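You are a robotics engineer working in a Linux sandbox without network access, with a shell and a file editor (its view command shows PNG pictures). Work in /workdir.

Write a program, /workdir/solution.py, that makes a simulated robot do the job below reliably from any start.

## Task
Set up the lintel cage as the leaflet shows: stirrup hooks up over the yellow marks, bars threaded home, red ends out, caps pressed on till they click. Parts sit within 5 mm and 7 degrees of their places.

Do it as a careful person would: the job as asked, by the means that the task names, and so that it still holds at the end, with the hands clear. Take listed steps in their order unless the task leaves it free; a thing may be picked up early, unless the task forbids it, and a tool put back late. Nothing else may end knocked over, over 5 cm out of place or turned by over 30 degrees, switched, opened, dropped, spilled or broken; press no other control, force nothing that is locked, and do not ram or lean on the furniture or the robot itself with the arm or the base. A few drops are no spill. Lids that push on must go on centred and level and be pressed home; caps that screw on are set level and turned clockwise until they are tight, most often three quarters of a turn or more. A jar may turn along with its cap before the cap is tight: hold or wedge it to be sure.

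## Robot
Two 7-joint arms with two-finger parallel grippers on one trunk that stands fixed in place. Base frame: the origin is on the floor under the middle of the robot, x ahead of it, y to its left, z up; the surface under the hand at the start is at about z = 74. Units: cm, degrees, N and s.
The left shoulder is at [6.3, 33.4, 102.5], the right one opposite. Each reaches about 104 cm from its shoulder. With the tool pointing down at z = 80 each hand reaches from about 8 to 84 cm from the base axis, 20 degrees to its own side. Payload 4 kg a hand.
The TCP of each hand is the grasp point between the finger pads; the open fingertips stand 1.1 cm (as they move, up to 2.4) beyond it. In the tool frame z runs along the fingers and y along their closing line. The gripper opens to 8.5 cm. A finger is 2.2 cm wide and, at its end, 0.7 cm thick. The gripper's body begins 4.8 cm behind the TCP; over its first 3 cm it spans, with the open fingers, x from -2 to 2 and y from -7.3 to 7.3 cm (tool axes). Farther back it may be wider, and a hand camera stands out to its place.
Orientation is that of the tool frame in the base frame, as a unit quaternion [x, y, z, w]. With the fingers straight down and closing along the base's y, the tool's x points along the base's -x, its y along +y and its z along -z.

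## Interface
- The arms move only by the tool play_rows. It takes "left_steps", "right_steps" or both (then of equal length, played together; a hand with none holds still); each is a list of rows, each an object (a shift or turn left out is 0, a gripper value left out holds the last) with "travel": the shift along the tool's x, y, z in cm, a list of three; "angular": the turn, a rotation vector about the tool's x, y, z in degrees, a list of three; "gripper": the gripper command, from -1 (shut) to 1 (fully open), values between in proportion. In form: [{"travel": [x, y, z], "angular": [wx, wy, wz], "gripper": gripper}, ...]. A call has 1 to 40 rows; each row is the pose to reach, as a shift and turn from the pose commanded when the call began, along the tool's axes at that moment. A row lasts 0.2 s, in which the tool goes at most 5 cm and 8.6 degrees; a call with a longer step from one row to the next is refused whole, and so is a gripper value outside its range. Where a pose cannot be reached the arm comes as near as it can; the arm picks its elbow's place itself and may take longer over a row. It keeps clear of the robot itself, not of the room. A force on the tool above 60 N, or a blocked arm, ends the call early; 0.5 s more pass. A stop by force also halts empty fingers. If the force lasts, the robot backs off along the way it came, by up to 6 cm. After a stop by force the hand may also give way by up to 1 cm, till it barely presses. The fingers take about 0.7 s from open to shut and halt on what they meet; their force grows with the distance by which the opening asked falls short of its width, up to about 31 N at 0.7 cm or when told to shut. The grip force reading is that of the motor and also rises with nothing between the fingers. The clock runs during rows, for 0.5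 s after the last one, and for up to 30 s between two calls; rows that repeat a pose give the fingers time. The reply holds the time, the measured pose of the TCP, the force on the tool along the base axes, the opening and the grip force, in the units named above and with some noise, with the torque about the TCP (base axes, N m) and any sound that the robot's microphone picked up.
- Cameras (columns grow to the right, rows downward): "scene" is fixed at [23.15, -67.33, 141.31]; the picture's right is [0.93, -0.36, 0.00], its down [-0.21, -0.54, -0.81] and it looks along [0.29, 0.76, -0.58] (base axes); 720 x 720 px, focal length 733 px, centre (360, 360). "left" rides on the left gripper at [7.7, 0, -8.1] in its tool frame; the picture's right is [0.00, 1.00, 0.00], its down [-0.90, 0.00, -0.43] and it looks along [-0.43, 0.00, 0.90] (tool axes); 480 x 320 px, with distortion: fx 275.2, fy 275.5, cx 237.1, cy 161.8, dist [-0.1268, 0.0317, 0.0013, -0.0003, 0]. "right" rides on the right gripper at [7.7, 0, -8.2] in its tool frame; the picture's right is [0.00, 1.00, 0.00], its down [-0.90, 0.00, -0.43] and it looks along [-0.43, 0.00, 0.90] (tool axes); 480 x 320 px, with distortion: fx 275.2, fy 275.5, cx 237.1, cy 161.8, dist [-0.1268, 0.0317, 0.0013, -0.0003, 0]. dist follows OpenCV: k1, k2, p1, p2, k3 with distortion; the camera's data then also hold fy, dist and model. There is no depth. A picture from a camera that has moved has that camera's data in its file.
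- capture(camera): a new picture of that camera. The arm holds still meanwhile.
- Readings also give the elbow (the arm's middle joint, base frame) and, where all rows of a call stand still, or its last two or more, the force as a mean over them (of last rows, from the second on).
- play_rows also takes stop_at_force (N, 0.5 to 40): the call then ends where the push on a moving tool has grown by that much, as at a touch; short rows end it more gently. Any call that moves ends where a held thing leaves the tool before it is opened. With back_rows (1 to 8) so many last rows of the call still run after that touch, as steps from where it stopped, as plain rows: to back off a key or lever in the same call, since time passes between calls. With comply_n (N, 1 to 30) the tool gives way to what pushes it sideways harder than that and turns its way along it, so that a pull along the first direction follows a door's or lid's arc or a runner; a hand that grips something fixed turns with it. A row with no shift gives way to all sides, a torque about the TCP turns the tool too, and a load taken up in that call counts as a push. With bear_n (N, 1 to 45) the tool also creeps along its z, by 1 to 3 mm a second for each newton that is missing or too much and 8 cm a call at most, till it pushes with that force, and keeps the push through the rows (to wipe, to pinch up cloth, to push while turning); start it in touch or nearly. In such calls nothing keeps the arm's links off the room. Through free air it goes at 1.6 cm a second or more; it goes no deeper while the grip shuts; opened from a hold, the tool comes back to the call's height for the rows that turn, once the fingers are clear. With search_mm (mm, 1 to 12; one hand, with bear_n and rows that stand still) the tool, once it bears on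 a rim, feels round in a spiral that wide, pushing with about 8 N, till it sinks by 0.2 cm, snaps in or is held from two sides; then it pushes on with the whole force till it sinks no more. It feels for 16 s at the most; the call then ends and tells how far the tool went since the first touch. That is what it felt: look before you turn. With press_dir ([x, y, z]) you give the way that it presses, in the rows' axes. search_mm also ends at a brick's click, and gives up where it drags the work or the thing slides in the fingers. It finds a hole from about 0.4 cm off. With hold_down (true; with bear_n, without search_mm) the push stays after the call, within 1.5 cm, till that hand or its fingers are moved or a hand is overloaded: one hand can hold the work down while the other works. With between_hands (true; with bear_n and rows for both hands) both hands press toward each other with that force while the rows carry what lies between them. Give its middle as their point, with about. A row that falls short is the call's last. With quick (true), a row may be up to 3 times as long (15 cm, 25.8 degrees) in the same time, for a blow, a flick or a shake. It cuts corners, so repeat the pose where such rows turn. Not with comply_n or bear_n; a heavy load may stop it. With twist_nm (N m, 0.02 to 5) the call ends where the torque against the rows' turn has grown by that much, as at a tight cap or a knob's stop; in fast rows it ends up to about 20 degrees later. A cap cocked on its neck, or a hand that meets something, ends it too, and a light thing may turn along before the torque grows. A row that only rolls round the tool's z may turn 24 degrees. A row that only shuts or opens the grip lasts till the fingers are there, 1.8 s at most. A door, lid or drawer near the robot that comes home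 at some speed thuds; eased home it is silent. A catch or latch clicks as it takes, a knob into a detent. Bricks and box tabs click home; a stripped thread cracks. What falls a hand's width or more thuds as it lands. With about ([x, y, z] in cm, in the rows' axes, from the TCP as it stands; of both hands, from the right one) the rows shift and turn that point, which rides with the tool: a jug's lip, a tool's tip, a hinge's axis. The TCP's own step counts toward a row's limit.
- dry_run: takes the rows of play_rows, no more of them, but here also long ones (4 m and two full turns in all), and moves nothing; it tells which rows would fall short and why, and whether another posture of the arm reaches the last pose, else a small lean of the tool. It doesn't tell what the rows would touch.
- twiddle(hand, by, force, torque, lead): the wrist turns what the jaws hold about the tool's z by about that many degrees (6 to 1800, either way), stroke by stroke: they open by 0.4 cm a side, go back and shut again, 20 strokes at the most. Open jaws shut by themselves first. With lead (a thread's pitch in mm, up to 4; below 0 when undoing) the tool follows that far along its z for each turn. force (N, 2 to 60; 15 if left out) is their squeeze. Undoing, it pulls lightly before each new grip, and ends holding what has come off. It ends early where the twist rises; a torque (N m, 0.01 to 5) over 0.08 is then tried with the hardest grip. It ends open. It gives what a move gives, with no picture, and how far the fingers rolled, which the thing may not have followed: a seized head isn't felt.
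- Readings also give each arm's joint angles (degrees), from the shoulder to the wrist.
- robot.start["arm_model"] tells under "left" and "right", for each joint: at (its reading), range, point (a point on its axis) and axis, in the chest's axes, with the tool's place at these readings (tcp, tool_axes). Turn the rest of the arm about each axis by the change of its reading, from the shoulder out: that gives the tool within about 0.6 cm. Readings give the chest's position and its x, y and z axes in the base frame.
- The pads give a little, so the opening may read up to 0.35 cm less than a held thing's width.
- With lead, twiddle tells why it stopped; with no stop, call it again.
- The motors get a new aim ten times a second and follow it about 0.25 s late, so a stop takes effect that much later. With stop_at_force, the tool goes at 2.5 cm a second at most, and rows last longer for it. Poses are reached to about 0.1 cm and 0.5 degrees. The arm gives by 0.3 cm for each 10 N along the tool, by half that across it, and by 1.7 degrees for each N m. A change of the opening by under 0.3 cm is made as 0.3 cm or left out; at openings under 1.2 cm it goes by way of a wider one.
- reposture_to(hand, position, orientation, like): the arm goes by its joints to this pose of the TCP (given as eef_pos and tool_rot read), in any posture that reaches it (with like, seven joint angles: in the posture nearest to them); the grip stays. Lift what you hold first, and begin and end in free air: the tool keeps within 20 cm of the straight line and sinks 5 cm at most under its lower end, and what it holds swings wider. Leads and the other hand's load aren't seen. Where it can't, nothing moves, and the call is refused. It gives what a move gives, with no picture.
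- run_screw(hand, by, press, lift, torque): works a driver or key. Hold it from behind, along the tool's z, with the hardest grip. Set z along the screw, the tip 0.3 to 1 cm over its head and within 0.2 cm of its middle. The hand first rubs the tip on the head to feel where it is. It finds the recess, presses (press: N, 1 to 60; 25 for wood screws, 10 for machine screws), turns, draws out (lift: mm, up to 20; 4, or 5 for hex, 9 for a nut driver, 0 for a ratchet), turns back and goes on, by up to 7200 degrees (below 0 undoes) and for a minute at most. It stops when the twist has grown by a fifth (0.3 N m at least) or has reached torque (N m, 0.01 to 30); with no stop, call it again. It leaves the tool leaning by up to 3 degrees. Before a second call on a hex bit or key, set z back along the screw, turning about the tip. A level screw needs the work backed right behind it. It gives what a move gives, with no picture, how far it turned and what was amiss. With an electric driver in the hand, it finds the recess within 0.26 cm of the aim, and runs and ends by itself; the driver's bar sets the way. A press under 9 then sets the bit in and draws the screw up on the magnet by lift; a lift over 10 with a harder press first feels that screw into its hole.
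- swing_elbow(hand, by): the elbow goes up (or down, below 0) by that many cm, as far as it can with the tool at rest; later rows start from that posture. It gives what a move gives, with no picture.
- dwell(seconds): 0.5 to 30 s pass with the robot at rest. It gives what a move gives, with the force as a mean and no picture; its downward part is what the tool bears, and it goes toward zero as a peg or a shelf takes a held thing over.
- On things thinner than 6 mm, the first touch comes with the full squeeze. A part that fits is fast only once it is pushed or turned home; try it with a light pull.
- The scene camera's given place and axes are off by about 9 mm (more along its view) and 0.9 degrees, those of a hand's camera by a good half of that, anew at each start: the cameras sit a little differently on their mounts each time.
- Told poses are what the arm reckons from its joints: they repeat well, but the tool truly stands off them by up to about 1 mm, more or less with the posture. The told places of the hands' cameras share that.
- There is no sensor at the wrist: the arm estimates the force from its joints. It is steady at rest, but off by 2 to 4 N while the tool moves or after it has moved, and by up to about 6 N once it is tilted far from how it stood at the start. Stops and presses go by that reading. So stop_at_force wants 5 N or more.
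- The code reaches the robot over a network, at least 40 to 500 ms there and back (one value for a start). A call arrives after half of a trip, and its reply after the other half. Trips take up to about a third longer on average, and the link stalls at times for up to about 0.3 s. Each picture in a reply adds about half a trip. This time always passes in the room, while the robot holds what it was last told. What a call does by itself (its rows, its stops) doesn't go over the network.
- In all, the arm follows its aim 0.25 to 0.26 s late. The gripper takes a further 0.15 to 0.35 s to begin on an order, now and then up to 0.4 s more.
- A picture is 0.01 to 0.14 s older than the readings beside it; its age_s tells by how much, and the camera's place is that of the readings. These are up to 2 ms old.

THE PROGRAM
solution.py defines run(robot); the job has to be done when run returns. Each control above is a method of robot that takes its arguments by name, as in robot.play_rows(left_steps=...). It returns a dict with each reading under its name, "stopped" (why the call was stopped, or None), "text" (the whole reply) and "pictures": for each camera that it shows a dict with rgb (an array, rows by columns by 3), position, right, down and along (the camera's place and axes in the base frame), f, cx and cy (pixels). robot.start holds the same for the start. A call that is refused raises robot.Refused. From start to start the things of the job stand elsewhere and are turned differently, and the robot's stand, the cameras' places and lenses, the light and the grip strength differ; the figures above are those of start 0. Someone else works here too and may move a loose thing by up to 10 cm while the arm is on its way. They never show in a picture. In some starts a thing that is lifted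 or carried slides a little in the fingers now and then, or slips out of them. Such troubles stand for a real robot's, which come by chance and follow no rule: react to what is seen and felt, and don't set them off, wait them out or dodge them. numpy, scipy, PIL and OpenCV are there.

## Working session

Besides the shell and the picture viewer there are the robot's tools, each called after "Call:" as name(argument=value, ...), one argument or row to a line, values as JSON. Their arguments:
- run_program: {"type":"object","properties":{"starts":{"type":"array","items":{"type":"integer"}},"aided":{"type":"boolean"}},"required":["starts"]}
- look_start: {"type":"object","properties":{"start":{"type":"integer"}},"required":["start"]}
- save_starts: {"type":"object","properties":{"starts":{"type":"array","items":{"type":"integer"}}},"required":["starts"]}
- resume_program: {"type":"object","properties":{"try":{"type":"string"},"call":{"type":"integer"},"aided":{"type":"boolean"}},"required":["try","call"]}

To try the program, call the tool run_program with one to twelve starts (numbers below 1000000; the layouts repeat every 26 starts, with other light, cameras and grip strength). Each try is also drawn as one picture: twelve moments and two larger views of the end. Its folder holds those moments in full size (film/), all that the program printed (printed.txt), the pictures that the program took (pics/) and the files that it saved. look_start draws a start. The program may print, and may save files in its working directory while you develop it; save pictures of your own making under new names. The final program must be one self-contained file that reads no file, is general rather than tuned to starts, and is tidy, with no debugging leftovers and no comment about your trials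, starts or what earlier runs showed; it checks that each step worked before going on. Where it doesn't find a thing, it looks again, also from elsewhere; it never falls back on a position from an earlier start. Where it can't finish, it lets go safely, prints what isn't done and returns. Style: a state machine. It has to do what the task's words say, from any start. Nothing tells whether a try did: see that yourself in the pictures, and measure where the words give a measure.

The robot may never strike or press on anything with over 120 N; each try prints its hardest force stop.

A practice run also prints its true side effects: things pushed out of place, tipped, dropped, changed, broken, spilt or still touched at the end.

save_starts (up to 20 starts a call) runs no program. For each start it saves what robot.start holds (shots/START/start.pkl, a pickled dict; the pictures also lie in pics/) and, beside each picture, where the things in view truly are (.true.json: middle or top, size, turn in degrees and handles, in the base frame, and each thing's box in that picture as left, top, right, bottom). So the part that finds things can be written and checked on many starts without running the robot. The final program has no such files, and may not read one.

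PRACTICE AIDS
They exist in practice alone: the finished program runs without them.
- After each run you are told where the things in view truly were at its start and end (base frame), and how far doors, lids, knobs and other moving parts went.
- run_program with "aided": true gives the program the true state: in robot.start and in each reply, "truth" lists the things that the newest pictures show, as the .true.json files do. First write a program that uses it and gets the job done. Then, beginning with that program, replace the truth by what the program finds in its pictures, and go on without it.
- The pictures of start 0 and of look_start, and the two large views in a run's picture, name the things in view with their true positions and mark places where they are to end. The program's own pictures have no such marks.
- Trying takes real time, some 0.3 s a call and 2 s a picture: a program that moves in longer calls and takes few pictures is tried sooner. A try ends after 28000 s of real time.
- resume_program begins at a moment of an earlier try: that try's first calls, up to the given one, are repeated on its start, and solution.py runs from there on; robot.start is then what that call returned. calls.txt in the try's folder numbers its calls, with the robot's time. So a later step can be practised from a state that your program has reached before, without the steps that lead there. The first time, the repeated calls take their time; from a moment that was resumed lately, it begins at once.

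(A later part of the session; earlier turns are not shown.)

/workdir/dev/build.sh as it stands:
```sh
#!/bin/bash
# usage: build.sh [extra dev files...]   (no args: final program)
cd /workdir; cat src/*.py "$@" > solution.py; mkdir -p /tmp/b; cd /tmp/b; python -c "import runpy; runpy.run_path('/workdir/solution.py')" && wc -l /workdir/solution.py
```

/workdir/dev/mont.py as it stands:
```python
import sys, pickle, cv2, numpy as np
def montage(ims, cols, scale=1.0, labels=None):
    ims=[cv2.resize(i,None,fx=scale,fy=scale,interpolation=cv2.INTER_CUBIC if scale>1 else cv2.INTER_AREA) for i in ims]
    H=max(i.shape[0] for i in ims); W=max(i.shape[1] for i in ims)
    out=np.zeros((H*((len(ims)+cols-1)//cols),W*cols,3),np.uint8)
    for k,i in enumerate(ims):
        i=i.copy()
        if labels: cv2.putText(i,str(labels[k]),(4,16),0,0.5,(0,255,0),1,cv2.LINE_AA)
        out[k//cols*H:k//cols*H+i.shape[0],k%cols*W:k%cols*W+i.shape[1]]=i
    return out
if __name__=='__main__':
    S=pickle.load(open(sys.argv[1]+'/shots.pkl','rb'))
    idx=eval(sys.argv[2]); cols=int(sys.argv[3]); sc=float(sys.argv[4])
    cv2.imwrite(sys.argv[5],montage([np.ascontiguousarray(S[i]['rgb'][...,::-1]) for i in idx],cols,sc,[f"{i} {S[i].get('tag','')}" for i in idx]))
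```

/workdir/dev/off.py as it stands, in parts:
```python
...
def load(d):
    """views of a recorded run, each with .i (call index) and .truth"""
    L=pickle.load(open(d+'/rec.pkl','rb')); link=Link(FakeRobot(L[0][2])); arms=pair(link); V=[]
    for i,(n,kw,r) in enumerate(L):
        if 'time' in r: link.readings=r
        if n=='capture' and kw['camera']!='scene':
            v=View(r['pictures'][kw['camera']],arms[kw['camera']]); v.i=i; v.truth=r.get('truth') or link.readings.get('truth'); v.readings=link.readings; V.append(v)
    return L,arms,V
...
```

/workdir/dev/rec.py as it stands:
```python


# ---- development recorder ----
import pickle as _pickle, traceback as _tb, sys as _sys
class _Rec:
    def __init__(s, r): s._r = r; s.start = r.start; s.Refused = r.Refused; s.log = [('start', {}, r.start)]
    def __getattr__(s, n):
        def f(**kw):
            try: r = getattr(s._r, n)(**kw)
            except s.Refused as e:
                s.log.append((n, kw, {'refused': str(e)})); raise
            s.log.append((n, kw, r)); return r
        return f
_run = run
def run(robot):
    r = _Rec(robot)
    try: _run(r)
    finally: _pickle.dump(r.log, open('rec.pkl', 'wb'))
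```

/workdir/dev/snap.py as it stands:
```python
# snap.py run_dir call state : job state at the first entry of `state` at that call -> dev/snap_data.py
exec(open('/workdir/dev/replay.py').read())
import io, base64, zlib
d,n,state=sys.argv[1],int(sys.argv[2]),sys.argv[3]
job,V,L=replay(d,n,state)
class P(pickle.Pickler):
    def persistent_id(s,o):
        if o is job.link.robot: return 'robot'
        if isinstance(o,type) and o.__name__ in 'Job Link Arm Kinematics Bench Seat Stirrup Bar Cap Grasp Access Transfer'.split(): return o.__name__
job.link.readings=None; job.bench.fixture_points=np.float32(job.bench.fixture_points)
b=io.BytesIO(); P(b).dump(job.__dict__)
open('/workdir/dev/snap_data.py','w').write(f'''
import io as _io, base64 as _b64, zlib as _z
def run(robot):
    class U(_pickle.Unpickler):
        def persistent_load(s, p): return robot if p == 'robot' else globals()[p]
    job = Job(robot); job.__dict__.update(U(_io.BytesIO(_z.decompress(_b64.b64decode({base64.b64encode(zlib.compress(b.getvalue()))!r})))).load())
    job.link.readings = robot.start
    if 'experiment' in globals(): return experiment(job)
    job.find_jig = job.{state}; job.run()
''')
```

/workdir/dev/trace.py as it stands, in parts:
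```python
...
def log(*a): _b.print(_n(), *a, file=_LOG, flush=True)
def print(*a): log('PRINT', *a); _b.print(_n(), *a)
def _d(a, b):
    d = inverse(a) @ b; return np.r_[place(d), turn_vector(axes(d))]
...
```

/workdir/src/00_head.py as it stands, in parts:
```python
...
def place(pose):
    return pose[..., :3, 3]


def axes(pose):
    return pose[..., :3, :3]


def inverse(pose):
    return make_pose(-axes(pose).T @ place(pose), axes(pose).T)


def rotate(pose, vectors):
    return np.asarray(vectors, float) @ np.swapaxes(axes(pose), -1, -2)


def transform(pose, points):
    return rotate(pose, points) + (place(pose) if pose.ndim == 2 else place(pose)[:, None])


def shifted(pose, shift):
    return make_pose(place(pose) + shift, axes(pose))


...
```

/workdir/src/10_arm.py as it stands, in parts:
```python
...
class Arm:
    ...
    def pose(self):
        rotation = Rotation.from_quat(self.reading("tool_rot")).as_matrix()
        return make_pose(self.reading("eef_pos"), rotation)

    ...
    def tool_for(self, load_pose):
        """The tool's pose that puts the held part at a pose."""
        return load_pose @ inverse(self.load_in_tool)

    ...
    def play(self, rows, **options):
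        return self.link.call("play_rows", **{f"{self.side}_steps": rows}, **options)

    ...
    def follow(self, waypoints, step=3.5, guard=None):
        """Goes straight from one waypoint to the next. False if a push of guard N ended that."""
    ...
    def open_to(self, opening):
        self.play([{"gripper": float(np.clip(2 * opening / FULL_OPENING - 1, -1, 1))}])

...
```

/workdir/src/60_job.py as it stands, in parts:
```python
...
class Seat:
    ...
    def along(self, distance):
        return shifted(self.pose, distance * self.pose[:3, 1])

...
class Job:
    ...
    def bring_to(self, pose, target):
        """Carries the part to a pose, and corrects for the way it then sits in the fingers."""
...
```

```bash
cd /workdir; cat dev/off.py dev/sum.py dev/calls.py dev/cases.py dev/b1.py
```

```text
# offline helpers: loads src/*.py into this namespace
import glob, pickle, json, time, sys, os
sys.path.insert(0,'/workdir/dev')
from mont import montage
for _f in sorted(glob.glob('/workdir/src/*.py')): exec(compile(open(_f).read(),_f,'exec'))
np.set_printoptions(suppress=True, precision=2, linewidth=190)
REF = np.array([[40.0,30.7],[40,25.7],[40,20.7],[40,15.7],[39.9,10.7],[35.9,-18.1],[39.8,-18.1],[43.8,-18.2],[47.9,-18.2],[65.9,-11.2],[65.9,-19],[65.8,-26.8],[65.8,-34.6]])
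def layout(n):
    th={}
    for c in ['scene','left','right']:
        for t in json.load(open(f'/workdir/shots/{n%26}/pics/000_{c}.true.json'))['things']: th[(t['name'],tuple(t['centre']))]=t
    return [t for nm in ['lintel stirrup','red-ended bar','mushroom cap'] for k,t in th.items() if k[0]==nm]
def true_jig(n):
    P=np.array([t['centre'][:2] for t in layout(n)]); a=REF-REF.mean(0); b=P-P.mean(0)
    th=np.degrees(np.arctan2((a[:,0]*b[:,1]-a[:,1]*b[:,0]).sum(),(a*b).sum()))
    return make_pose(np.r_[P.mean(0)+turn(th*Z)[:2,:2]@([57.48,17.72]-REF.mean(0)),77.5],turn((th-.17)*Z))
TRACE=lambda *a:None
def diff(a,b):
    d=inverse(a)@b; return np.r_[place(d),turn_vector(axes(d))]
class FakeRobot:
    Refused=RuntimeError
    def __init__(s,start): s.start=start
def pair(link):
    a={h:Arm(link,h) for h in('left','right')}; a['left'].other,a['right'].other=a['right'],a['left']; return a
def load(d):
    """views of a recorded run, each with .i (call index) and .truth"""
    L=pickle.load(open(d+'/rec.pkl','rb')); link=Link(FakeRobot(L[0][2])); arms=pair(link); V=[]
    for i,(n,kw,r) in enumerate(L):
        if 'time' in r: link.readings=r
        if n=='capture' and kw['camera']!='scene':
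            v=View(r['pictures'][kw['camera']],arms[kw['camera']]); v.i=i; v.truth=r.get('truth') or link.readings.get('truth'); v.readings=link.readings; V.append(v)
    return L,arms,V
def bgr(v,sc=1): return cv2.resize(np.ascontiguousarray(v.rgb[...,::-1].astype(np.uint8)),None,fx=sc,fy=sc,interpolation=cv2.INTER_CUBIC)
def dots(im,v,P,sc=1,col=(0,255,0),r=1):
    uv,ok=v.project(P)
    for u in uv[ok]: cv2.circle(im,tuple(np.round((u+.5)*sc-.5).astype(int)),r,col,-1)
    return im
def d1(d):
    """a d1.py data run: calibrated views in groups"""
    L,A,V=load(d); side=''.join(v.arm.side[0] for v in V)
    a=side.index('l'); b=side.index('r',a); c=side.index('l',b)
    f=d+'/cal.pkl'
    if not os.path.exists(f):
        v0=View(L[0][2]['pictures']['left'],pair(Link(FakeRobot(L[0][2])))['left']); jig,_=calibrate(spot_jig(v0)[1],[v0])
        jig,m=calibrate(jig,V[a:c]); pickle.dump((jig,A['left'].mount,A['right'].mount),open(f,'wb'))
    jig,A['left'].mount,A['right'].mount=pickle.load(open(f,'rb'))
    e=side.index('r',c+18)
    for arm in A.values(): arm.tint=np.median([v.tint for v in V[a:c] if v.arm is arm],0)
    return dict(L=L,A=A,V=V,jig=jig,zone=V[:a],left=V[a:b],right=V[b:c],s0=V[c:c+8],s1=V[c+8:c+16],s2=V[c+16:c+18],drop=V[c+18:e-1],obs=V[e-1],bar=V[e:e+4],cap=V[e+4:e+8],zone2=V[e+8:],n=int(d.split('start')[1]))
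D1=sorted(glob.glob('/workdir/runs/012_*'))+['/workdir/runs/011_start2']
def crop(v,p,kind,half=4,size=300,layer=None):
    u=v.project(place(p))[0]; s=275/np.linalg.norm(place(p)-place(v.pose)); k=size/(2*half*s); M=np.array([[k,0,size/2-k*u[0]],[0,k,size/2-k*u[1]]])
    im=cv2.warpAffine(bgr(v) if layer is None else g8(v.layers[layer],0,130),M,(size,size),flags=cv2.INTER_CUBIC)
    for q in v.project(kind.outline(transform(inverse(p),place(v.pose))).at(p).points)[0]: cv2.circle(im,tuple(np.round(M@np.r_[q,1]).astype(int)),1,(255,255,255) if layer is not None else (255,0,0),-1)
    return im
def g8(a,lo,hi): return cv2.applyColorMap(np.clip((a-lo)/(hi-lo)*255,0,255).astype(np.uint8),cv2.COLORMAP_TURBO)
# sum.py run_prefix : statistics out of the trace logs
import sys,glob,re,numpy as np,collections
np.set_printoptions(suppress=True, precision=2, linewidth=190)
S=collections.defaultdict(list); F=[]
for d in sorted(sum((glob.glob(f'/workdir/runs/{p}*') for p in sys.argv[1:]),[])):
    st=None; f=[]
    for l in open(d+'/log.txt'):
        w=l.split(); A=[np.array(x.replace(',',' ').split(),float) for x in re.findall(r'\[([-\d\s.,e]*)\]',l)] if w[1] in('locate','load','!','cal') else None
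        if w[1]=='==': st=w[2]; kind=[k for k in('stirrup','bar','cap','None') if k in w[3:]][0]
        if w[1]=='locate': S[st,w[2]].append((A[0][-1],d[-11:],w[0],*(A[3] if len(A)>3 else [0,0,0])))
        if w[1]=='load': S['load',kind].append((A[0].max(),d[-11:],w[0],*(A[2] if len(A)>2 else [0,0,0])))
        if w[1]=='!' and 'snap' in l: f.append(round(np.linalg.norm(A[-1])))
        if w[1]=='spot': f.append(w[2])
        if w[1]=='cal' and len(A[2])>1: f.append((len(A[2]),float(A[2].min())))
    print(d[14:],f,'laydowns',open(d+'/log.txt').read().count('== lay_down'))
for k,v in sorted(S.items()):
    v.sort(); E=np.array([x[3:] for x in v]); print(k,len(v),'median',v[len(v)//2][0],'low',[(float(x[0]),*x[1:3]) for x in v[:3]],'err90',np.percentile(np.abs(E),90,axis=0))
exec(open('/workdir/dev/off.py').read())
L=pickle.load(open(sys.argv[1]+'/rec.pkl','rb')); a,b=(int(sys.argv[2]),int(sys.argv[3])) if len(sys.argv)>2 else (0,9999)
n0=int(sys.argv[1].rstrip('/').split('start')[1]); j=true_jig(n0)
for i,(n,kw,r) in enumerate(L):
    if not a<=i<b: continue
    h=kw.get('hand') or kw.get('camera') or ('left' if 'left_steps' in kw else 'right')
    if 'time' not in r: print(i,n,h,r.get('refused','')); continue
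    st=kw.get(h+'_steps',[])
    print(i,r['time'],n[:6],h[0],len(st),'G' if 'stop_at_force' in kw else '',transform(inverse(j),r[h+'_eef_pos']),'w',r[h+'_width'],'F',np.round(r[h+'_wrist_force']),np.round(r[h+'_joint angles']).astype(int),(r.get('stopped') or '')[:50],r.get('heard',''))
# collects every fit call of tries into dev/cases/*.pkl  (tag, kind, guess, view indices, solids, args, truth)
exec(open('/workdir/dev/replay.py').read())
def collect(d):
    d=os.path.abspath(d); f=d+'/cases.pkl'
    if not os.path.exists(f):
        src=open(d+'/solution.py').read(); C=[]; import builtins; builtins._C=C
        hook='''
import inspect
_f2=fit
def fit(kind,guess,views,solids,*a,**k):
    r=_f2(kind,guess,views,solids,*a,**k); st=[]; fr=inspect.currentframe()
    while fr: st.append(fr.f_code.co_name); fr=fr.f_back
    tag=[t for t in('search','measure_load','take_stock','pick','verify') if t in st][0]
    if tag!='search' and not(tag=='measure_load' and _C[-1]['n']==_n()): _C.append(dict(tag=tag,n=_n(),kind=kind.__name__,guess=guess,views=[v.i for v in views],solids=solids,a=a,k=k,truth=_J[0].link.readings.get('truth',[]),r=r))
    return r
'''
        os.makedirs('/tmp/c',exist_ok=True); open('/tmp/c/solution.py','w').write(src+hook); os.system(f'ln -sf {d}/rec.pkl /tmp/c/rec.pkl')
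        replay('/tmp/c',9999); pickle.dump(C,open(f,'wb'))
    C=pickle.load(open(f,'rb')); L,A,V=load(d); V={v.i:v for v in V}
    jig,A['left'].mount,A['right'].mount,A['left'].tint,A['right'].tint=pickle.load(open(d+'/cal.pkl','rb'))
    for c in C:
        c['views']=[V[i] for i in c['views']]; c['kind']=globals()[c['kind']]; c['jig']=jig
        T=[t for t in c['truth']+[t for v in c['views'] for t in (v.truth or [])] if c['kind'].NAME in t['name']]
        c['t']=min(T,key=lambda t:np.linalg.norm(t['centre']-place(c['r'][0]))) if T else None
    return C
exec(open('dev/cases.py').read())
C=[c for d in sorted(glob.glob('runs/015_*')) for c in collect(d) if c['kind'] is not Stirrup and c['t']]
def tilt(p): return 90-abs(np.degrees(np.arcsin(p[2,1])))
def bench(name,kinds=(Cap,Bar)):
    print(name)
    for kind in kinds:
        for tag in('take_stock','pick','measure_load','verify'):
            E=[]
            for c in C:
                if c['kind'] is kind and c['tag']==tag:
                    p,s=fit(kind,c['guess'],c['views'],c['solids'],*c['a'],**c['k']); E.append([*rotate(inverse(c['jig']),place(p)-c['t']['centre']),tilt(p)-90+abs(90-c['t']['tilt']),s])
            E=np.array(E); print('  ',kind.NAME,tag.ljust(12),len(E),'mean',E.mean(0),'sd',E.std(0),'minshare %.2f'%E[:,4].min())
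if __name__=='__main__':
    new=Part.strength
    Part.strength=staticmethod(lambda view,outline,scale,pixels,normals:view.contrast(pixels,normals,outline.layers)/5); bench('old')
    Part.strength=staticmethod(new)
    for GATE,BASE in((12,1),(6,1),(20,1)): bench((GATE,BASE))
```

View /workdir/runs/017_start14/film.png

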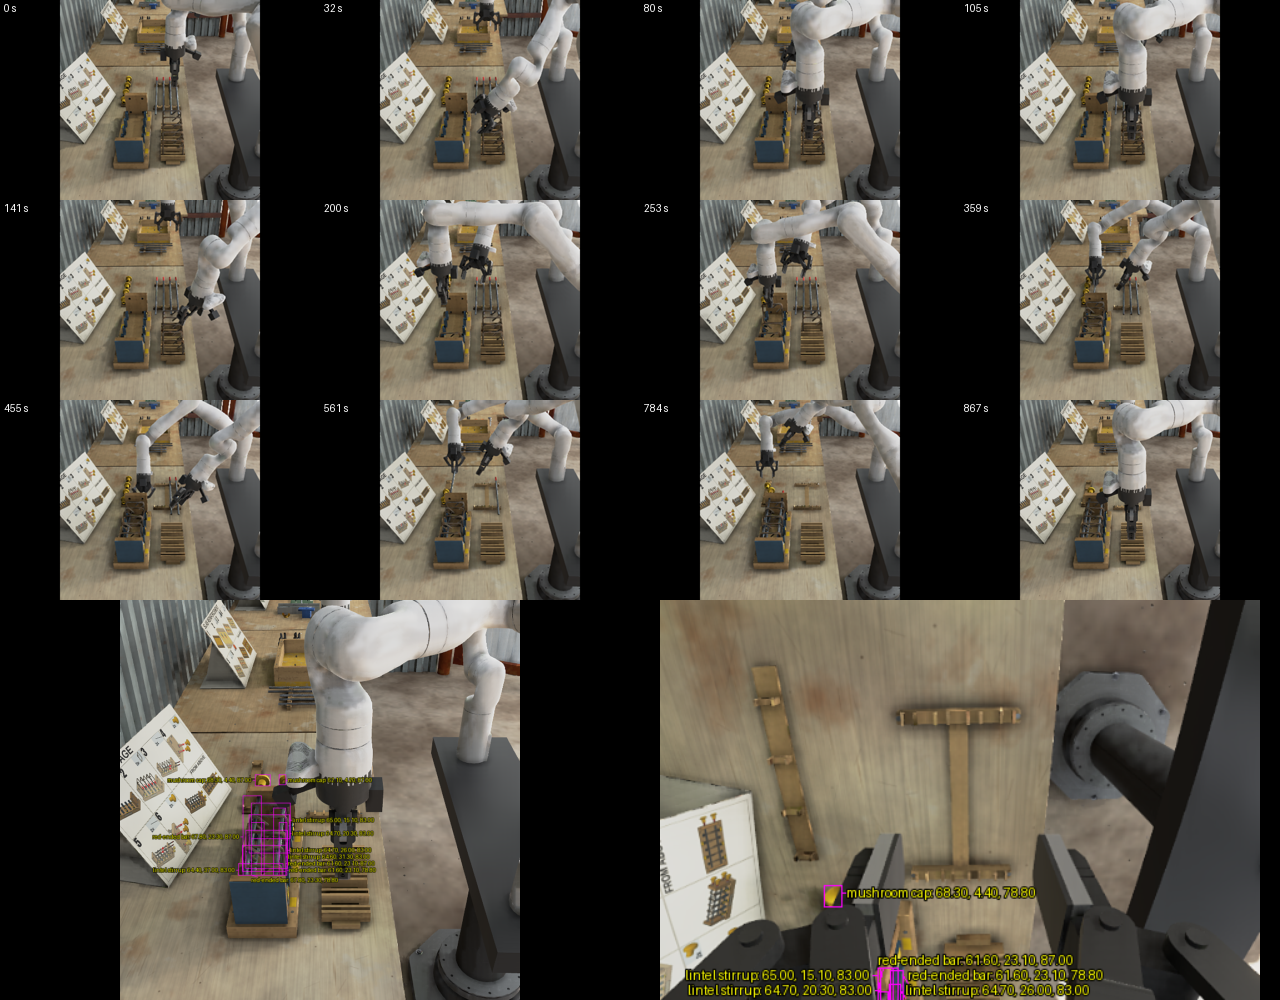

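```bash
cd /workdir && cat > dev/q1.py <<'E'
exec(open('/workdir/dev/off.py').read())
import re
for d in sorted(glob.glob('runs/01[57]_*')):
    L=pickle.load(open(d+'/rec.pkl','rb')); jig=pickle.load(open(d+'/cal.pkl','rb'))[0]
    lines=open(d+'/log.txt').read().split('\n')
    for k,l in enumerate(lines):
        if 'run against' in l:
            n=int(l.split()[0]); print(d,n)
            for q in lines[k-4:k]: print('    ',q[:170])
            r=L[n-1][2]
            tcp=transform(inverse(jig),r['right_eef_pos'])
            for m in range(n-4,n+6):
                T=L[m][2].get('truth')
                if T and L[m][0]=='capture': print('     ',m,L[m][0],[(transform(inverse(jig),t['centre']),t['tilt']) for t in T if 'bar' in t['name'] and abs(transform(inverse(jig),t['centre'])[0]-tcp[0])<1 and abs(transform(inverse(jig),t['centre'])[2]+1.1-tcp[2])<2])
            print('     tcp',tcp,'tip y',tcp[1]+38.05, 'F',r['right_wrist_force'],r['stopped'])
E
python dev/q1.py
```

```text
runs/015_start17 330
     321 == pick upper far bar t 560.6 cpu 35
     323   locate bar [0.83] [  3.15 -15.59   9.49   0.84  -0.     0.1 ] moved [ 0.11  0.06 -0.05  0.67 -0.   -0.16] err [ 0.06  0.59 -0.04] 90
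     326 == thread_bar upper far bar t 567.4 cpu 35
     329   ! stopped in row 6 (right hand): the force on the tool changed None F [ 0.1 -2.3 -1.8]
     tcp [  3.11 -22.54  10.73] tip y 15.514027009614761 F [0.1, -2.3, -1.8] stopped in row 6 (right hand): the force on the tool changed by as much as was asked; the commanded pose now lies on the row's line, as far along as the tool got
runs/015_start17 334
     330 PRINT thread_bar: the bar has run against something
     330 == recover upper far bar t 576.4 cpu 35
     330 == thread_bar upper far bar t 576.4 cpu 35
     333   ! stopped in row 5 (right hand): the force on the tool changed None F [ 0.3 -1.7 -1.9]
     tcp [  3.07 -22.52  10.74] tip y 15.528701004288262 F [0.3, -1.7, -1.9] stopped in row 5 (right hand): the force on the tool changed by as much as was asked; the commanded pose now lies on the row's line, as far along as the tool got
runs/015_start17 338
     334 PRINT thread_bar: the bar has run against something
     334 == recover upper far bar t 581.4 cpu 35
     334 == thread_bar upper far bar t 581.4 cpu 35
     337   ! stopped in row 5 (right hand): the force on the tool changed None F [-1.7  0.  -0.4]
     tcp [  3.12 -22.52  10.79] tip y 15.53267180466387 F [-1.7, 0.0, -0.4] stopped in row 5 (right hand): the force on the tool changed by as much as was asked; the commanded pose now lies on the row's line, as far along as the tool got
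runs/015_start17 342
     338 PRINT thread_bar: the bar has run against something
     338 == recover upper far bar t 586.3 cpu 35
     338 == thread_bar upper far bar t 586.3 cpu 35
     341   ! stopped in row 6 (right hand): the force on the tool changed None F [-0.4 -0.2 -2.1]
     tcp [  3.13 -22.53  10.74] tip y 15.521577298776393 F [-0.4, -0.2, -2.1] stopped in row 6 (right hand): the force on the tool changed by as much as was asked; the commanded pose now lies on the row's line, as far along as the tool got
runs/015_start17 346
     342 PRINT thread_bar: the bar has run against something
     342 == recover upper far bar t 591.4 cpu 35
     342 == thread_bar upper far bar t 591.4 cpu 35
     345   ! stopped in row 5 (right hand): the force on the tool changed None F [ 1.7 -1.9 -1.1]
     tcp [  3.13 -22.54  10.71] tip y 15.511661259125848 F [1.7, -1.9, -1.1] stopped in row 5 (right hand): the force on the tool changed by as much as was asked; the commanded pose now lies on the row's line, as far along as the tool got
runs/015_start17 350
     346 PRINT thread_bar: the bar has run against something
     346 == recover upper far bar t 596.3 cpu 35
     346 == thread_bar upper far bar t 596.3 cpu 35
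     349   ! stopped in row 6 (right hand): the force on the tool changed None F [-0.3 -0.1 -1.3]
     tcp [  3.12 -22.53  10.72] tip y 15.522773401043409 F [-0.3, -0.1, -1.3] stopped in row 6 (right hand): the force on the tool changed by as much as was asked; the commanded pose now lies on the row's line, as far along as the tool got
runs/015_start17 354
     350 PRINT thread_bar: the bar has run against something
     350 == recover upper far bar t 601.5 cpu 35
     350 == thread_bar upper far bar t 601.5 cpu 35
     353   ! stopped in row 6 (right hand): the force on the tool changed None F [-2.3 -0.6 -0.6]
     tcp [  3.13 -22.54  10.68] tip y 15.511674486148411 F [-2.3, -0.6, -0.6] stopped in row 6 (right hand): the force on the tool changed by as much as was asked; the commanded pose now lies on the row's line, as far along as the tool got
runs/015_start17 357
     354 PRINT thread_bar: the bar has run against something
     354 == recover upper far bar t 606.5 cpu 35
     354 == thread_bar upper far bar t 606.5 cpu 35
     356   ! stopped in row 6 (right hand): the force on the tool changed None F [-1.3 -1.9  0.2]
     tcp [  3.08 -22.53  10.65] tip y 15.517624134430868 F [-1.3, -1.9, 0.2] stopped in row 6 (right hand): the force on the tool changed by as much as was asked; the commanded pose now lies on the row's line, as far along as the tool got
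runs/017_start0 331
     319   locate bar [0.85] [ -3.25 -15.88   9.5   -0.     0.01   0.22] moved [-0.03  0.13 -0.04  0.04  0.    0.1 ] err [-0.09 -0.06  0.01] 90
     322 == thread_bar upper near bar t 723.6 cpu 29
     327   load [0.73] change [ 0.06  0.05 -0.07  0.11  0.01 -0.18] err [ 0.02  0.06 -0.04] 90
     330   ! stopped in row 4 (right hand): the force on the tool changed None F [-1.3 -0.8  1.8]
      327 capture [(array([ -3.15, -15.82,   9.48]), 90)]
      333 capture [(array([-3.06, -5.94,  9.28]), 88)]
      334 capture [(array([-3.06, -5.94,  9.28]), 88)]
     tcp [ -3.15 -23.    10.84] tip y 15.049109075357961 F [-1.3, -0.8, 1.8] stopped in row 4 (right hand): the force on the tool changed by as much as was asked; the commanded pose now lies on the row's line, as far along as the tool got
runs/017_start10 287
     275   locate bar [0.85] [  3.09 -15.63   9.58   0.61  -0.    -0.15] moved [-0.05  0.1  -0.05  0.53  0.   -0.41] err [-0.03  0.23  0.07] 90
     278 == thread_bar upper far bar t 557.0 cpu 27
     283   load [0.73] change [ 0.   -0.3  -0.31 -1.02  0.01 -0.04] err [-0.01 -0.07 -0.13] 90
     286   ! stopped in row 5 (right hand): the force on the tool changed None F [-1.  -2.1 -0.5]
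      283 capture [(array([  3.12, -15.86,   9.51]), 90)]
      291 capture [(array([ 3.1 , -5.9 ,  9.21]), 88)]
      292 capture [(array([ 3.1 , -5.9 ,  9.21]), 88)]
     tcp [  3.2  -22.75  10.85] tip y 15.298061731961937 F [-1.0, -2.1, -0.5] stopped in row 5 (right hand): the force on the tool changed by as much as was asked; the commanded pose now lies on the row's line, as far along as the tool got
runs/017_start10 296
     287 == recover upper far bar t 573.5 cpu 28
     287 == thread_bar upper far bar t 573.5 cpu 28
     292   load [0.53, 0.27, 0.55, 0.26, 0.2, 0.21, 0.24, 0.21, 0.22] change [ 0.07 -0.13 -0.62 -2.38  0.01 -0.25] err [ 0.1  -0.14 -0.13] 88
     295   ! stopped in row 5 (right hand): the force on the tool changed None F [-1.3 -1.2  2.7]
      292 capture [(array([ 3.1 , -5.9 ,  9.21]), 88)]
      298 capture [(array([ 3.1 , -5.9 ,  9.31]), 89)]
      299 capture [(array([ 3.1 , -5.9 ,  9.31]), 89)]
     tcp [  3.23 -22.78  10.74] tip y 15.274967765738467 F [-1.3, -1.2, 2.7] stopped in row 5 (right hand): the force on the tool changed by as much as was asked; the commanded pose now lies on the row's line, as far along as the tool got
runs/017_start12 299
     287   locate bar [0.84] [  3.11 -15.77   9.57   0.47   0.    -0.  ] moved [ 0.03  0.05 -0.04  0.62 -0.   -0.38] err [-0.04  0.19  0.1 ] 90
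     290 == thread_bar upper far bar t 569.2 cpu 28
     295   load [0.71] change [ 0.08 -0.29 -0.19 -0.83  0.01 -0.22] err [ 0.02 -0.08 -0.03] 90
     298   ! stopped in row 5 (right hand): the force on the tool changed None F [ 0.7 -1.8  1.2]
      295 capture [(array([  3.15, -15.95,   9.47]), 90)]
      301 capture [(array([ 3.1 , -5.85,  9.27]), 89)]
      302 capture [(array([ 3.1 , -5.85,  9.27]), 89)]
     tcp [  3.17 -22.79  10.72] tip y 15.264289580810932 F [0.7, -1.8, 1.2] stopped in row 5 (right hand): the force on the tool changed by as much as was asked; the commanded pose now lies on the row's line, as far along as the tool got
runs/017_start12 341
     329   locate bar [0.81] [ -3.2  -16.07   9.42  -0.44   0.     0.41] moved [-0.05  0.16 -0.02 -0.33  0.    0.14] err [-0.15 -0.2  -0.05] 90
     332 == thread_bar upper near bar t 656.9 cpu 29
     337   load [0.8] change [ 0.05  0.11 -0.01  0.51  0.01 -0.12] err [-0.07 -0.09  0.01] 90
     340   ! stopped in row 4 (right hand): the force on the tool changed None F [-2.2 -2.7  1.8]
      337 capture [(array([ -3.05, -15.87,   9.47]), 90)]
      343 capture [(array([-3.11, -5.87,  9.27]), 88)]
      344 capture [(array([-3.11, -5.87,  9.27]), 88)]
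     tcp [ -3.13 -23.12  10.93] tip y 14.931347275704404 F [-2.2, -2.7, 1.8] stopped in row 4 (right hand): the force on the tool changed by as much as was asked; the commanded pose now lies on the row's line, as far along as the tool got
runs/017_start14 295
     283   locate bar [0.81] [  3.09 -15.91   9.57   0.46  -0.01   0.05] moved [-0.12  0.1  -0.06  0.6   0.   -0.11] err [-0.02  0.18  0.05] 90
     286 == thread_bar upper far bar t 584.7 cpu 28
     291   load [0.6, 0.35, 0.51, 0.31, 0.49, 0.25, 0.25, 0.22, 0.25] change [-0.23 -0.41 -0.02  0.01  0.    0.71] err [-0.21 -0.26  0.05] 90
     294   ! stopped in row 5 (right hand): the force on the tool changed None F [-2.4 -4.1  1.8]
      291 capture [(array([  3.11, -16.09,   9.52]), 90)]
      299 capture [(array([ 3.17, -5.99,  9.33]), 89)]
      300 capture [(array([ 3.17, -5.99,  9.33]), 89)]
     tcp [  3.19 -22.84  10.8 ] tip y 15.211931184158374 F [-2.4, -4.1, 1.8] stopped in row 5 (right hand): the force on the tool changed by as much as was asked; the commanded pose now lies on the row's line, as far along as the tool got
runs/017_start6 292
     282   locate bar [0.71] [  3.03 -15.99   9.51   0.12   0.02   0.15] moved [-0.12  0.11 -0.03  0.17  0.   -0.03] err [-0.02 -0.07  0.  ] 90
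     285 == thread_bar upper far bar t 516.3 cpu 29
     288   load [0.56, 0.31, 0.49, 0.2, 0.27, 0.21, 0.33, 0.22, 0.16] change [-0.23 -0.07 -0.04  0.21  0.    0.73] err [-0.17 -0.17 -0.02] 90
     291   ! stopped in row 5 (right hand): the force on the tool changed None F [-3.4 -2.5  0.1]
      288 capture [(array([  3.04, -15.93,   9.51]), 90)]
      296 capture [(array([ 3.17, -5.93,  9.32]), 89)]
      297 capture [(array([ 3.17, -5.93,  9.32]), 89)]
     tcp [  3.11 -23.1   10.86] tip y 14.946272242040223 F [-3.4, -2.5, 0.1] stopped in row 5 (right hand): the force on the tool changed by as much as was asked; the commanded pose now lies on the row's line, as far along as the tool got
runs/017_start6 334
     324   locate bar [0.73] [ -3.2  -16.1    9.58   0.2    0.02   0.19] moved [-0.14  0.11 -0.03  0.12  0.    0.27] err [-0.04 -0.18  0.07] 90
     327 == thread_bar upper near bar t 607.5 cpu 30
     330   load [0.69, 0.71] change [-0.1   0.71 -0.16  0.37  0.    0.3 ] err [-0.16  0.57 -0.05] 90
     333   ! stopped in row 5 (right hand): the force on the tool changed None F [-1.9 -0.4 -3.5]
      330 capture [(array([ -3.16, -15.92,   9.51]), 90)]
      338 capture [(array([-3.04, -6.02,  9.22]), 88)]
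      339 capture [(array([-3.04, -6.02,  9.22]), 88)]
     tcp [ -3.12 -23.15  10.99] tip y 14.89926999736685 F [-1.9, -0.4, -3.5] stopped in row 5 (right hand): the force on the tool changed by as much as was asked; the commanded pose now lies on the row's line, as far along as the tool got
```

```bash
cd /workdir && cat > dev/q2.py <<'E'
exec(open('/workdir/dev/off.py').read())
for d in sorted(sum((glob.glob(f'runs/{p}*') for p in sys.argv[1:]),[])):
    L=pickle.load(open(d+'/rec.pkl','rb')); jig=pickle.load(open(d+'/cal.pkl','rb'))[0]
    print(d)
    for i,(n,kw,r) in enumerate(L):
        if 'snap' in str(r.get('heard')):
            f=lambda k: rotate(inverse(jig),L[k][2]['right_wrist_force'])
            k0=max(k for k in range(i) if L[k][0]=='capture')+1
            print('  ',i,np.array([f(k)[1] for k in range(k0,i+1)]).round(0),'F',f(i),'tcp',transform(inverse(jig),r['right_eef_pos']), 'T',r['right_torque'])
E
python dev/q2.py 015 017
```

```text
runs/015_start17
   274 [ -1.  -4. -10. -14. -19. -24.] F [ -5.02 -24.28   4.49] tcp [  3.1  -22.71   2.6 ] T [-0.14, 0.27, 0.45]
   300 [  1.  -6. -12. -19. -22.] F [ -7.62 -22.46   7.29] tcp [ -3.18 -22.85   2.58] T [0.01, 0.12, 0.26]
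runs/015_start24
   248 [  1.  -1.  -7. -12. -20. -23.] F [-11.16 -23.47   6.  ] tcp [  3.2  -23.57   2.58] T [-0.24, -0.41, 0.19]
   269 [ -1.  -1.  -7. -14. -20. -26.] F [-11.17 -25.77   5.5 ] tcp [ -3.   -23.28   2.32] T [-0.1, -0.52, 0.01]
   348 [  2.  -2.  -7. -13. -20.] F [ -9.15 -19.58   1.1 ] tcp [  3.2  -23.2   10.35] T [-0.04, -0.32, 0.27]
   367 [  2.  -2.  -6. -12.] F [ -3.73 -12.09   0.2 ] tcp [ -3.03 -23.26  10.56] T [0.23, -0.24, 0.2]
runs/015_start3
   237 [  0.   0.  -5. -12. -17. -23.] F [ -7.38 -23.34   1.51] tcp [  3.23 -23.05   2.48] T [-0.02, -0.27, 0.15]
   266 [  2.  -3.  -8. -15. -22. -30.] F [-11.24 -29.76   5.91] tcp [ -3.07 -23.32   2.29] T [-0.17, -0.25, 0.21]
   345 [  1.  -5. -11. -16. -21.] F [ -6.99 -21.14   1.11] tcp [  3.2  -23.08  10.58] T [-0.15, -0.32, 0.17]
   384 [  1.  -1.  -6. -13. -21.] F [ -7.39 -20.74   1.31] tcp [ -2.98 -23.24  10.64] T [-0.11, -0.4, -0.15]
runs/015_start5
   288 [ -2.   1.  -8. -15. -19.] F [ -3.11 -19.18   2.18] tcp [  3.31 -22.84   2.43] T [0.09, 0.28, 0.0]
   309 [ -1.  -2.  -7. -13. -19. -26.] F [ -5.82 -26.     1.77] tcp [ -2.99 -22.93   2.2 ] T [0.28, 0.07, 0.34]
   387 [ -0.  -2. -10. -13.] F [ -1.98 -12.68  -0.01] tcp [  3.25 -22.9   10.75] T [0.15, 0.14, 0.29]
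   408 [ -1.  -1.  -9. -17.] F [ -2.57 -16.93   0.38] tcp [ -2.94 -23.03  10.47] T [0.29, 0.08, 0.09]
runs/017_start0
   239 [  1.   0.  -7. -15. -22. -28.] F [-12.11 -28.14  10.  ] tcp [  3.26 -23.21   2.45] T [-0.65, -0.23, 0.25]
   261 [  2.   1.  -5. -12. -19.] F [ -7.39 -19.15   6.5 ] tcp [ -3.1  -22.88   2.55] T [-0.38, -0.21, 0.3]
   357 [  1.  -1.  -6. -13.] F [ -5.46 -13.1    2.3 ] tcp [  3.22 -23.14  10.69] T [-0.27, -0.13, 0.12]
   406 [  2.  -1.  -6. -16. -22.] F [ -9.55 -22.32   4.5 ] tcp [ -3.01 -23.2   10.66] T [-0.43, -0.11, 0.05]
runs/017_start10
   230 [  1.  -4.  -9. -15. -22. -27.] F [ -8.25 -26.77   2.99] tcp [  3.23 -23.26   2.49] T [-0.28, 0.09, 0.03]
   252 [ -0.  -2.  -8. -16. -23.] F [ -6.7  -22.71   3.69] tcp [ -3.03 -23.28   2.43] T [-0.1, -0.14, 0.14]
   357 [  0.  -1.  -6. -14. -21. -27.] F [ -8.65 -26.72   4.09] tcp [  3.27 -23.35  10.7 ] T [-0.08, -0.05, 0.2]
   407 [  0.  -1.  -8. -15. -22.] F [ -4.46 -22.45   2.89] tcp [ -3.05 -23.26  10.67] T [-0.02, -0.08, 0.35]
runs/017_start12
   242 [  0.  -5.  -9. -16. -23.] F [ -8.  -22.8   4.8] tcp [  3.28 -23.17   2.52] T [0.13, -0.18, -0.04]
   264 [ -0.  -6. -12. -19. -26.] F [ -8.39 -25.91   4.11] tcp [ -2.99 -23.23   2.43] T [0.35, -0.02, 0.04]
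   369 [ -2.  -2.  -9. -15.] F [ -6.38 -14.93   1.9 ] tcp [  3.23 -23.12  10.65] T [-0.07, 0.16, -0.05]
   420 [ -1.  -3.  -9. -19. -25.] F [-10.83 -24.9    6.71] tcp [ -3.01 -23.18  10.63] T [0.14, -0.11, 0.01]
runs/017_start14
   234 [ -2.  -5. -10. -16. -23. -29.] F [-12.56 -28.99   5.47] tcp [  3.22 -23.03   2.38] T [-0.3, -0.24, 0.27]
   256 [ -3.  -5. -12. -19. -25.] F [ -9.96 -25.05   3.58] tcp [ -3.03 -23.12   2.47] T [0.01, -0.05, 0.04]
   363 [ -0.  -8. -14. -21. -26. -32.] F [-16.74 -31.98   5.87] tcp [  3.25 -22.99  10.56] T [-0.07, -0.12, 0.25]
   418 [ -3.  -8. -13. -17.] F [ -5.86 -17.46   3.98] tcp [ -3.11 -23.15  10.6 ] T [-0.08, 0.0, 0.68]
runs/017_start17
   243 [  0.  -3.  -7. -13. -20. -25.] F [ -8.55 -24.67   6.7 ] tcp [  3.2  -23.06   2.42] T [-0.29, 0.03, 0.02]
   262 [ -0.  -4. -10. -15.] F [ -1.2  -15.26   1.9 ] tcp [ -3.13 -23.2    2.2 ] T [0.12, 0.24, 0.07]
   353 [ -0.  -4.  -8. -14. -21. -27.] F [-11.74 -26.91   7.1 ] tcp [  3.23 -23.27  10.62] T [-0.27, 0.26, 0.24]
   406 [  2.  -4. -10. -17. -23.] F [ -9.18 -23.18   6.6 ] tcp [ -3.05 -23.15  10.52] T [-0.21, 0.09, 0.29]
runs/017_start2
   236 [ -1.  -0.  -2. -10. -15.] F [ -7.4  -15.31   4.2 ] tcp [  3.15 -23.11   2.6 ] T [0.06, -0.35, -0.1]
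   258 [ -1.  -2.  -9. -16. -23. -29. -34.] F [-17.3  -34.36   9.4 ] tcp [ -3.14 -23.01   2.35] T [-0.29, -0.35, 0.14]
   348 [ -0.  -2.  -8. -13.] F [ -5.34 -12.97   1.8 ] tcp [  3.09 -23.13  10.64] T [-0.05, -0.27, 0.06]
   406 [  1.  -3. -10. -16. -22. -30.] F [-12.57 -29.59   5.9 ] tcp [ -3.1  -23.2   10.69] T [-0.18, -0.07, 0.07]
runs/017_start6
   239 [  0.  -4.  -9. -15. -22. -28.] F [ -8.81 -27.83   4.59] tcp [  3.2  -23.16   2.41] T [-0.07, 0.17, 0.22]
   259 [ -1.  -2.  -8. -14. -22.] F [ -6.5  -21.5    1.29] tcp [ -3.06 -23.2    2.43] T [-0.03, 0.09, 0.08]
   363 [ -1.  -4. -10. -15. -21.] F [ -8.39 -21.14   2.69] tcp [  3.19 -23.19  10.7 ] T [0.09, 0.11, -0.02]
   416 [ -1.  -5. -10. -17.] F [ -4.85 -16.75   0.79] tcp [ -3.08 -23.21  10.66] T [0.15, 0.08, 0.15]
runs/017_start7
   247 [ -0.  -3.  -9. -14. -21. -28.] F [-12.12 -27.61   7.57] tcp [  3.22 -22.95   2.36] T [-0.05, 0.12, 0.31]
   270 [  0.  -3.  -9. -16. -25. -30.] F [-10.59 -30.42  10.37] tcp [ -3.1  -23.     2.31] T [-0.07, 0.16, 0.25]
   362 [ -1.  -4. -10. -17. -24. -31. -34.] F [-15.42 -34.03  10.16] tcp [  3.18 -22.97  10.54] T [-0.23, 0.26, 0.55]
   416 [  1.  -4. -10. -17. -23.] F [ -7.95 -23.36   4.97] tcp [ -3.06 -23.08  10.56] T [-0.09, 0.02, 0.34]
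```

```bash
cd /workdir && grep -n "press_cap\|load \[" runs/017_start2/log.txt | sed -n 10,16p | cut -c1-120; cat dev/x1.py; sed -n 250,262p runs/017_start2/calls.txt | cut -c1-200
```

```text
89:210   load [0.81] change [ 0.08  0.02  0.08  0.28  0.   -0.25] err [ 0.01 -0.01 -0.08] 90
97:222 == press_cap lower far cap t 435.9 cpu 26
98:228   load [0.89] change [ 0.05 -0.13 -0.04  3.39  0.02  0.11] err [-0.01  0.05 -0.  ] 91
99:231   load [0.84] change [ 0.04 -0.04 -0.    0.47  0.01 -0.03] err [ 0.01 -0.04 -0.02] 88
109:246 == press_cap lower near cap t 470.9 cpu 27
110:251   load [0.81] change [ 0.04 -0.18  0.07  1.59  0.01  0.04] err [-0.04  0.05 -0.06] 91
119:275   load [0.72] change [ 0.12 -0.31  0.14 -0.66 -0.06  0.11] err [ 0.1  -0.2   0.12] 90

def experiment(job):
    arm, seat = job.arm, job.seat
    job.bring_to(seat.along(-4.0), place(seat.along(-2.0)))
    for off in [(0,0),(.15,0),(-.15,0),(0,.15),(0,-.15),(.3,0),(-.3,0),(0,.3),(0,-.3),(.35,.35)]:
        job.bring_to(seat.along(-4.0), place(seat.along(-2.0)))
        o = rotate(job.jig, (off[0], 0, off[1]))
        arm.follow([shifted(arm.tool_for(seat.along(-3.6)), o)])
        r = arm.follow([shifted(arm.tool_for(seat.along(-1)), o)], 0.3, guard=10); log('OFF', off, r, seat.offset(arm.load_pose))
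        if not r:
            t = job.link.readings['time']; arm.feel_for_hole(seat.pose[:3, 1]); R = job.link.readings
            log('FEEL', R['time'] - t, seat.offset(arm.load_pose), arm.force, R['text'].split('\n')[0][:400])
            arm.play([{}]); log('  after', seat.offset(arm.load_pose), arm.force)
        if job.link.clicks: break
        arm.follow([arm.tool_for(seat.along(-4.0))], 1.0); log('  back', seat.offset(arm.load_pose))
250 478.4 s capture
251 478.7 s capture
252 480.6 s play_rows
253 484.1 s play_rows
254 485.2 s play_rows
255 486.3 s play_rows
256 487.4 s play_rows
257 488.5 s play_rows
258 489.6 s play_rows
259 491.6 s play_rows
260 492.9 s play_rows
261 494.2 s play_rows
262 494.4 s capture
```

```bash
cd /workdir && python dev/snap.py runs/017_start2 246 press_cap && cat > dev/x1.py <<'E'

def experiment(job):
    arm, seat = job.arm, job.seat
    job.bring_to(seat.along(-4.0), place(seat.along(-2.0)))
    rest = arm.force
    arm.follow([arm.tool_for(seat.pose)], 0.3, guard=10)
    def rep(tag):
        R = job.link.readings
        log(tag, R['time'], _d(seat.pose, arm.load_pose), 'F', rotate(inverse(job.jig), arm.force - rest), job.link.clicks, arm.opening, R['text'].split('\n')[0][:300])
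    rep('in')
    for f in (12, 16, 20, 24, 28, 32, 38, 45):
        arm.play([{}] * 8, bear_n=f, comply_n=4, press_dir=(seat.pose[:3, 1] @ axes(arm.aim)).tolist())
        rep(f)
    arm.play([{}]); rep('still')
E
dev/build.sh dev/trace.py dev/snap_data.py dev/x1.py dev/rec.py
```

```text
1801 /workdir/solution.py
```

Call:
resume_program(
  try="017_start2",
  call=246,
  aided=true,
)

```text
start 2: the program ran to its end; ended at 503 s after 16 calls; force stops 0; side effects: lintel cap2 is still touched; picture: runs/018_start2/film.png
truly, at the start (base frame, cm): lintel stirrup middle [49.0, 38.8, 80.3], turned -89.0 degrees; lintel stirrup middle [49.1, 33.9, 80.3], turned -89.0 degrees; lintel stirrup middle [49.2, 28.9, 80.3], turned -89.0 degrees; lintel stirrup middle [49.3, 23.9, 80.3], turned -89.0 degrees; lintel stirrup middle [49.5, 18.9, 80.3], turned -89.0 degrees; red-ended bar middle [46.3, -10.1, 76.1], turned -179.0 degrees; red-ended bar middle [50.1, -10.0, 76.1], turned 1.0 degrees; red-ended bar middle [54.1, -9.9, 76.1], turned 1.0 degrees; red-ended bar middle [58.3, -9.8, 76.1], turned -179.0 degrees; mushroom cap middle [76.0, -2.3, 76.4], turned 177.0 degrees; mushroom cap middle [76.2, -10.1, 76.4], turned 177.0 degrees; mushroom cap middle [76.4, -17.9, 76.4], turned 177.0 degrees; mushroom cap middle [76.6, -25.7, 76.4], turned 177.0 degrees
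truly, at the end (base frame, cm): lintel stirrup middle [66.5, 37.3, 83.0], turned -89.0 degrees; lintel stirrup middle [66.6, 31.9, 83.0], turned 92.0 degrees; lintel stirrup middle [66.8, 26.3, 83.0], turned -89.0 degrees; lintel stirrup middle [66.9, 20.8, 83.0], turned 92.0 degrees; lintel stirrup middle [67.2, 15.5, 83.0], turned -88.0 degrees; red-ended bar middle [46.3, -10.1, 76.1], turned -179.0 degrees; red-ended bar middle [50.1, -10.0, 76.1], turned 1.0 degrees; red-ended bar middle [63.8, 23.6, 78.8], turned 2.0 degrees; red-ended bar middle [70.0, 23.8, 78.8], turned -179.0 degrees; mushroom cap middle [76.0, -2.3, 76.4], turned 177.0 degrees; mushroom cap middle [76.2, -10.1, 76.4], turned 177.0 degrees; mushroom cap middle [64.3, 4.8, 78.8], turned 2.0 degrees; mushroom cap middle [70.4, 4.9, 78.8], turned 14.0 degrees; leaflet middle [96.6, 10.7, 87.3], turned -91.0 degrees
```

```bash
cd /workdir && cat runs/018_start2/log.txt | cut -c1-400
```

```text
5   load [0.86] change [ 0.04 -0.2   0.07  1.5  -0.    0.07] err [-0.05  0.03 -0.07] 91
7 in 483.3 [ 0.05 -0.13  0.01  0.32 -0.33 -0.16] F [-2.15 -5.75  1.7 ] 1 3.75 time: 483.3
8 12 485.6 [ 0.12 -0.12  0.02 -0.17  0.01 -0.16] F [ -3.74 -13.21   2.2 ] 1 3.75 time: 485.6
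9 16 487.9 [ 0.12 -0.12  0.02 -0.33 -0.14 -0.19] F [ -3.42 -16.02   2.4 ] 1 3.75 time: 487.9
10 20 490.2 [ 0.13 -0.11  0.02 -0.58 -0.04 -0.25] F [ -5.05 -21.18   2.7 ] 1 3.75 time: 490.2
11 24 492.6 [ 0.12 -0.11  0.02 -0.84 -0.1  -0.35] F [ -4.24 -24.8    3.3 ] 1 3.75 time: 492.6
12   !  snap F [ -5.7 -28.4   1.8]
12 28 494.9 [ 0.06 -0.03  0.02 -1.17  0.08 -0.39] F [ -5.75 -28.96   3.7 ] 2 3.75 time: 494.9
13 32 497.2 [ 0.06 -0.03  0.01 -1.5  -0.05 -0.51] F [ -4.14 -32.3    3.  ] 2 3.75 time: 497.2
14 38 499.5 [ 0.07 -0.01 -0.01 -2.33 -0.35 -0.59] F [ -2.34 -36.25   3.4 ] 2 3.75 time: 499.5
15   ! stopped in row 8 (right hand): the arm was blocked; the comm None F [-1.3  1.2 -1. ]
15 45 502.3 [ 0.07  0.1  -0.1  -5.83 -1.78  0.63] F [-0.59  0.52  0.9 ] 2 3.75 time: 502.3
16 still 503.3 [ 0.08  0.1  -0.1  -5.91 -1.7   0.65] F [-0.59  0.42  0.8 ] 2 3.75 time: 503.3
```

```bash
cd /workdir && cat > dev/x1.py <<'E'

def experiment(job):
    arm, seat = job.arm, job.seat
    job.bring_to(seat.along(-4.0), place(seat.along(-2.0)))
    rest = arm.force
    arm.follow([arm.tool_for(seat.pose)], 0.3, guard=10)
    def rep(tag):
        R = job.link.readings
        log(tag, R['time'], _d(seat.pose, arm.load_pose), 'F', rotate(inverse(job.jig), arm.force - rest), job.link.clicks, arm.opening)
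    rep('in')
    for f in (14, 30):
        arm.play([{}] * 8, bear_n=f, comply_n=3, press_dir=(seat.pose[:3, 1] @ axes(arm.aim)).tolist())
        rep(f)
    log(job.link.readings['text']); log({k: v for k, v in job.link.readings.items() if k not in ('text', 'truth')})
    arm.play([{}]); rep('still')
    arm.play([{}]*5); rep('still')
    arm.aim = arm.pose
    arm.follow([shifted(arm.aim, -0.2 * seat.pose[:3, 1])]); rep('back 0.2')
    arm.open_to(4.7); rep('open')
E
dev/build.sh dev/trace.py dev/snap_data.py dev/x1.py dev/rec.py
```

```text
1806 /workdir/solution.py
```

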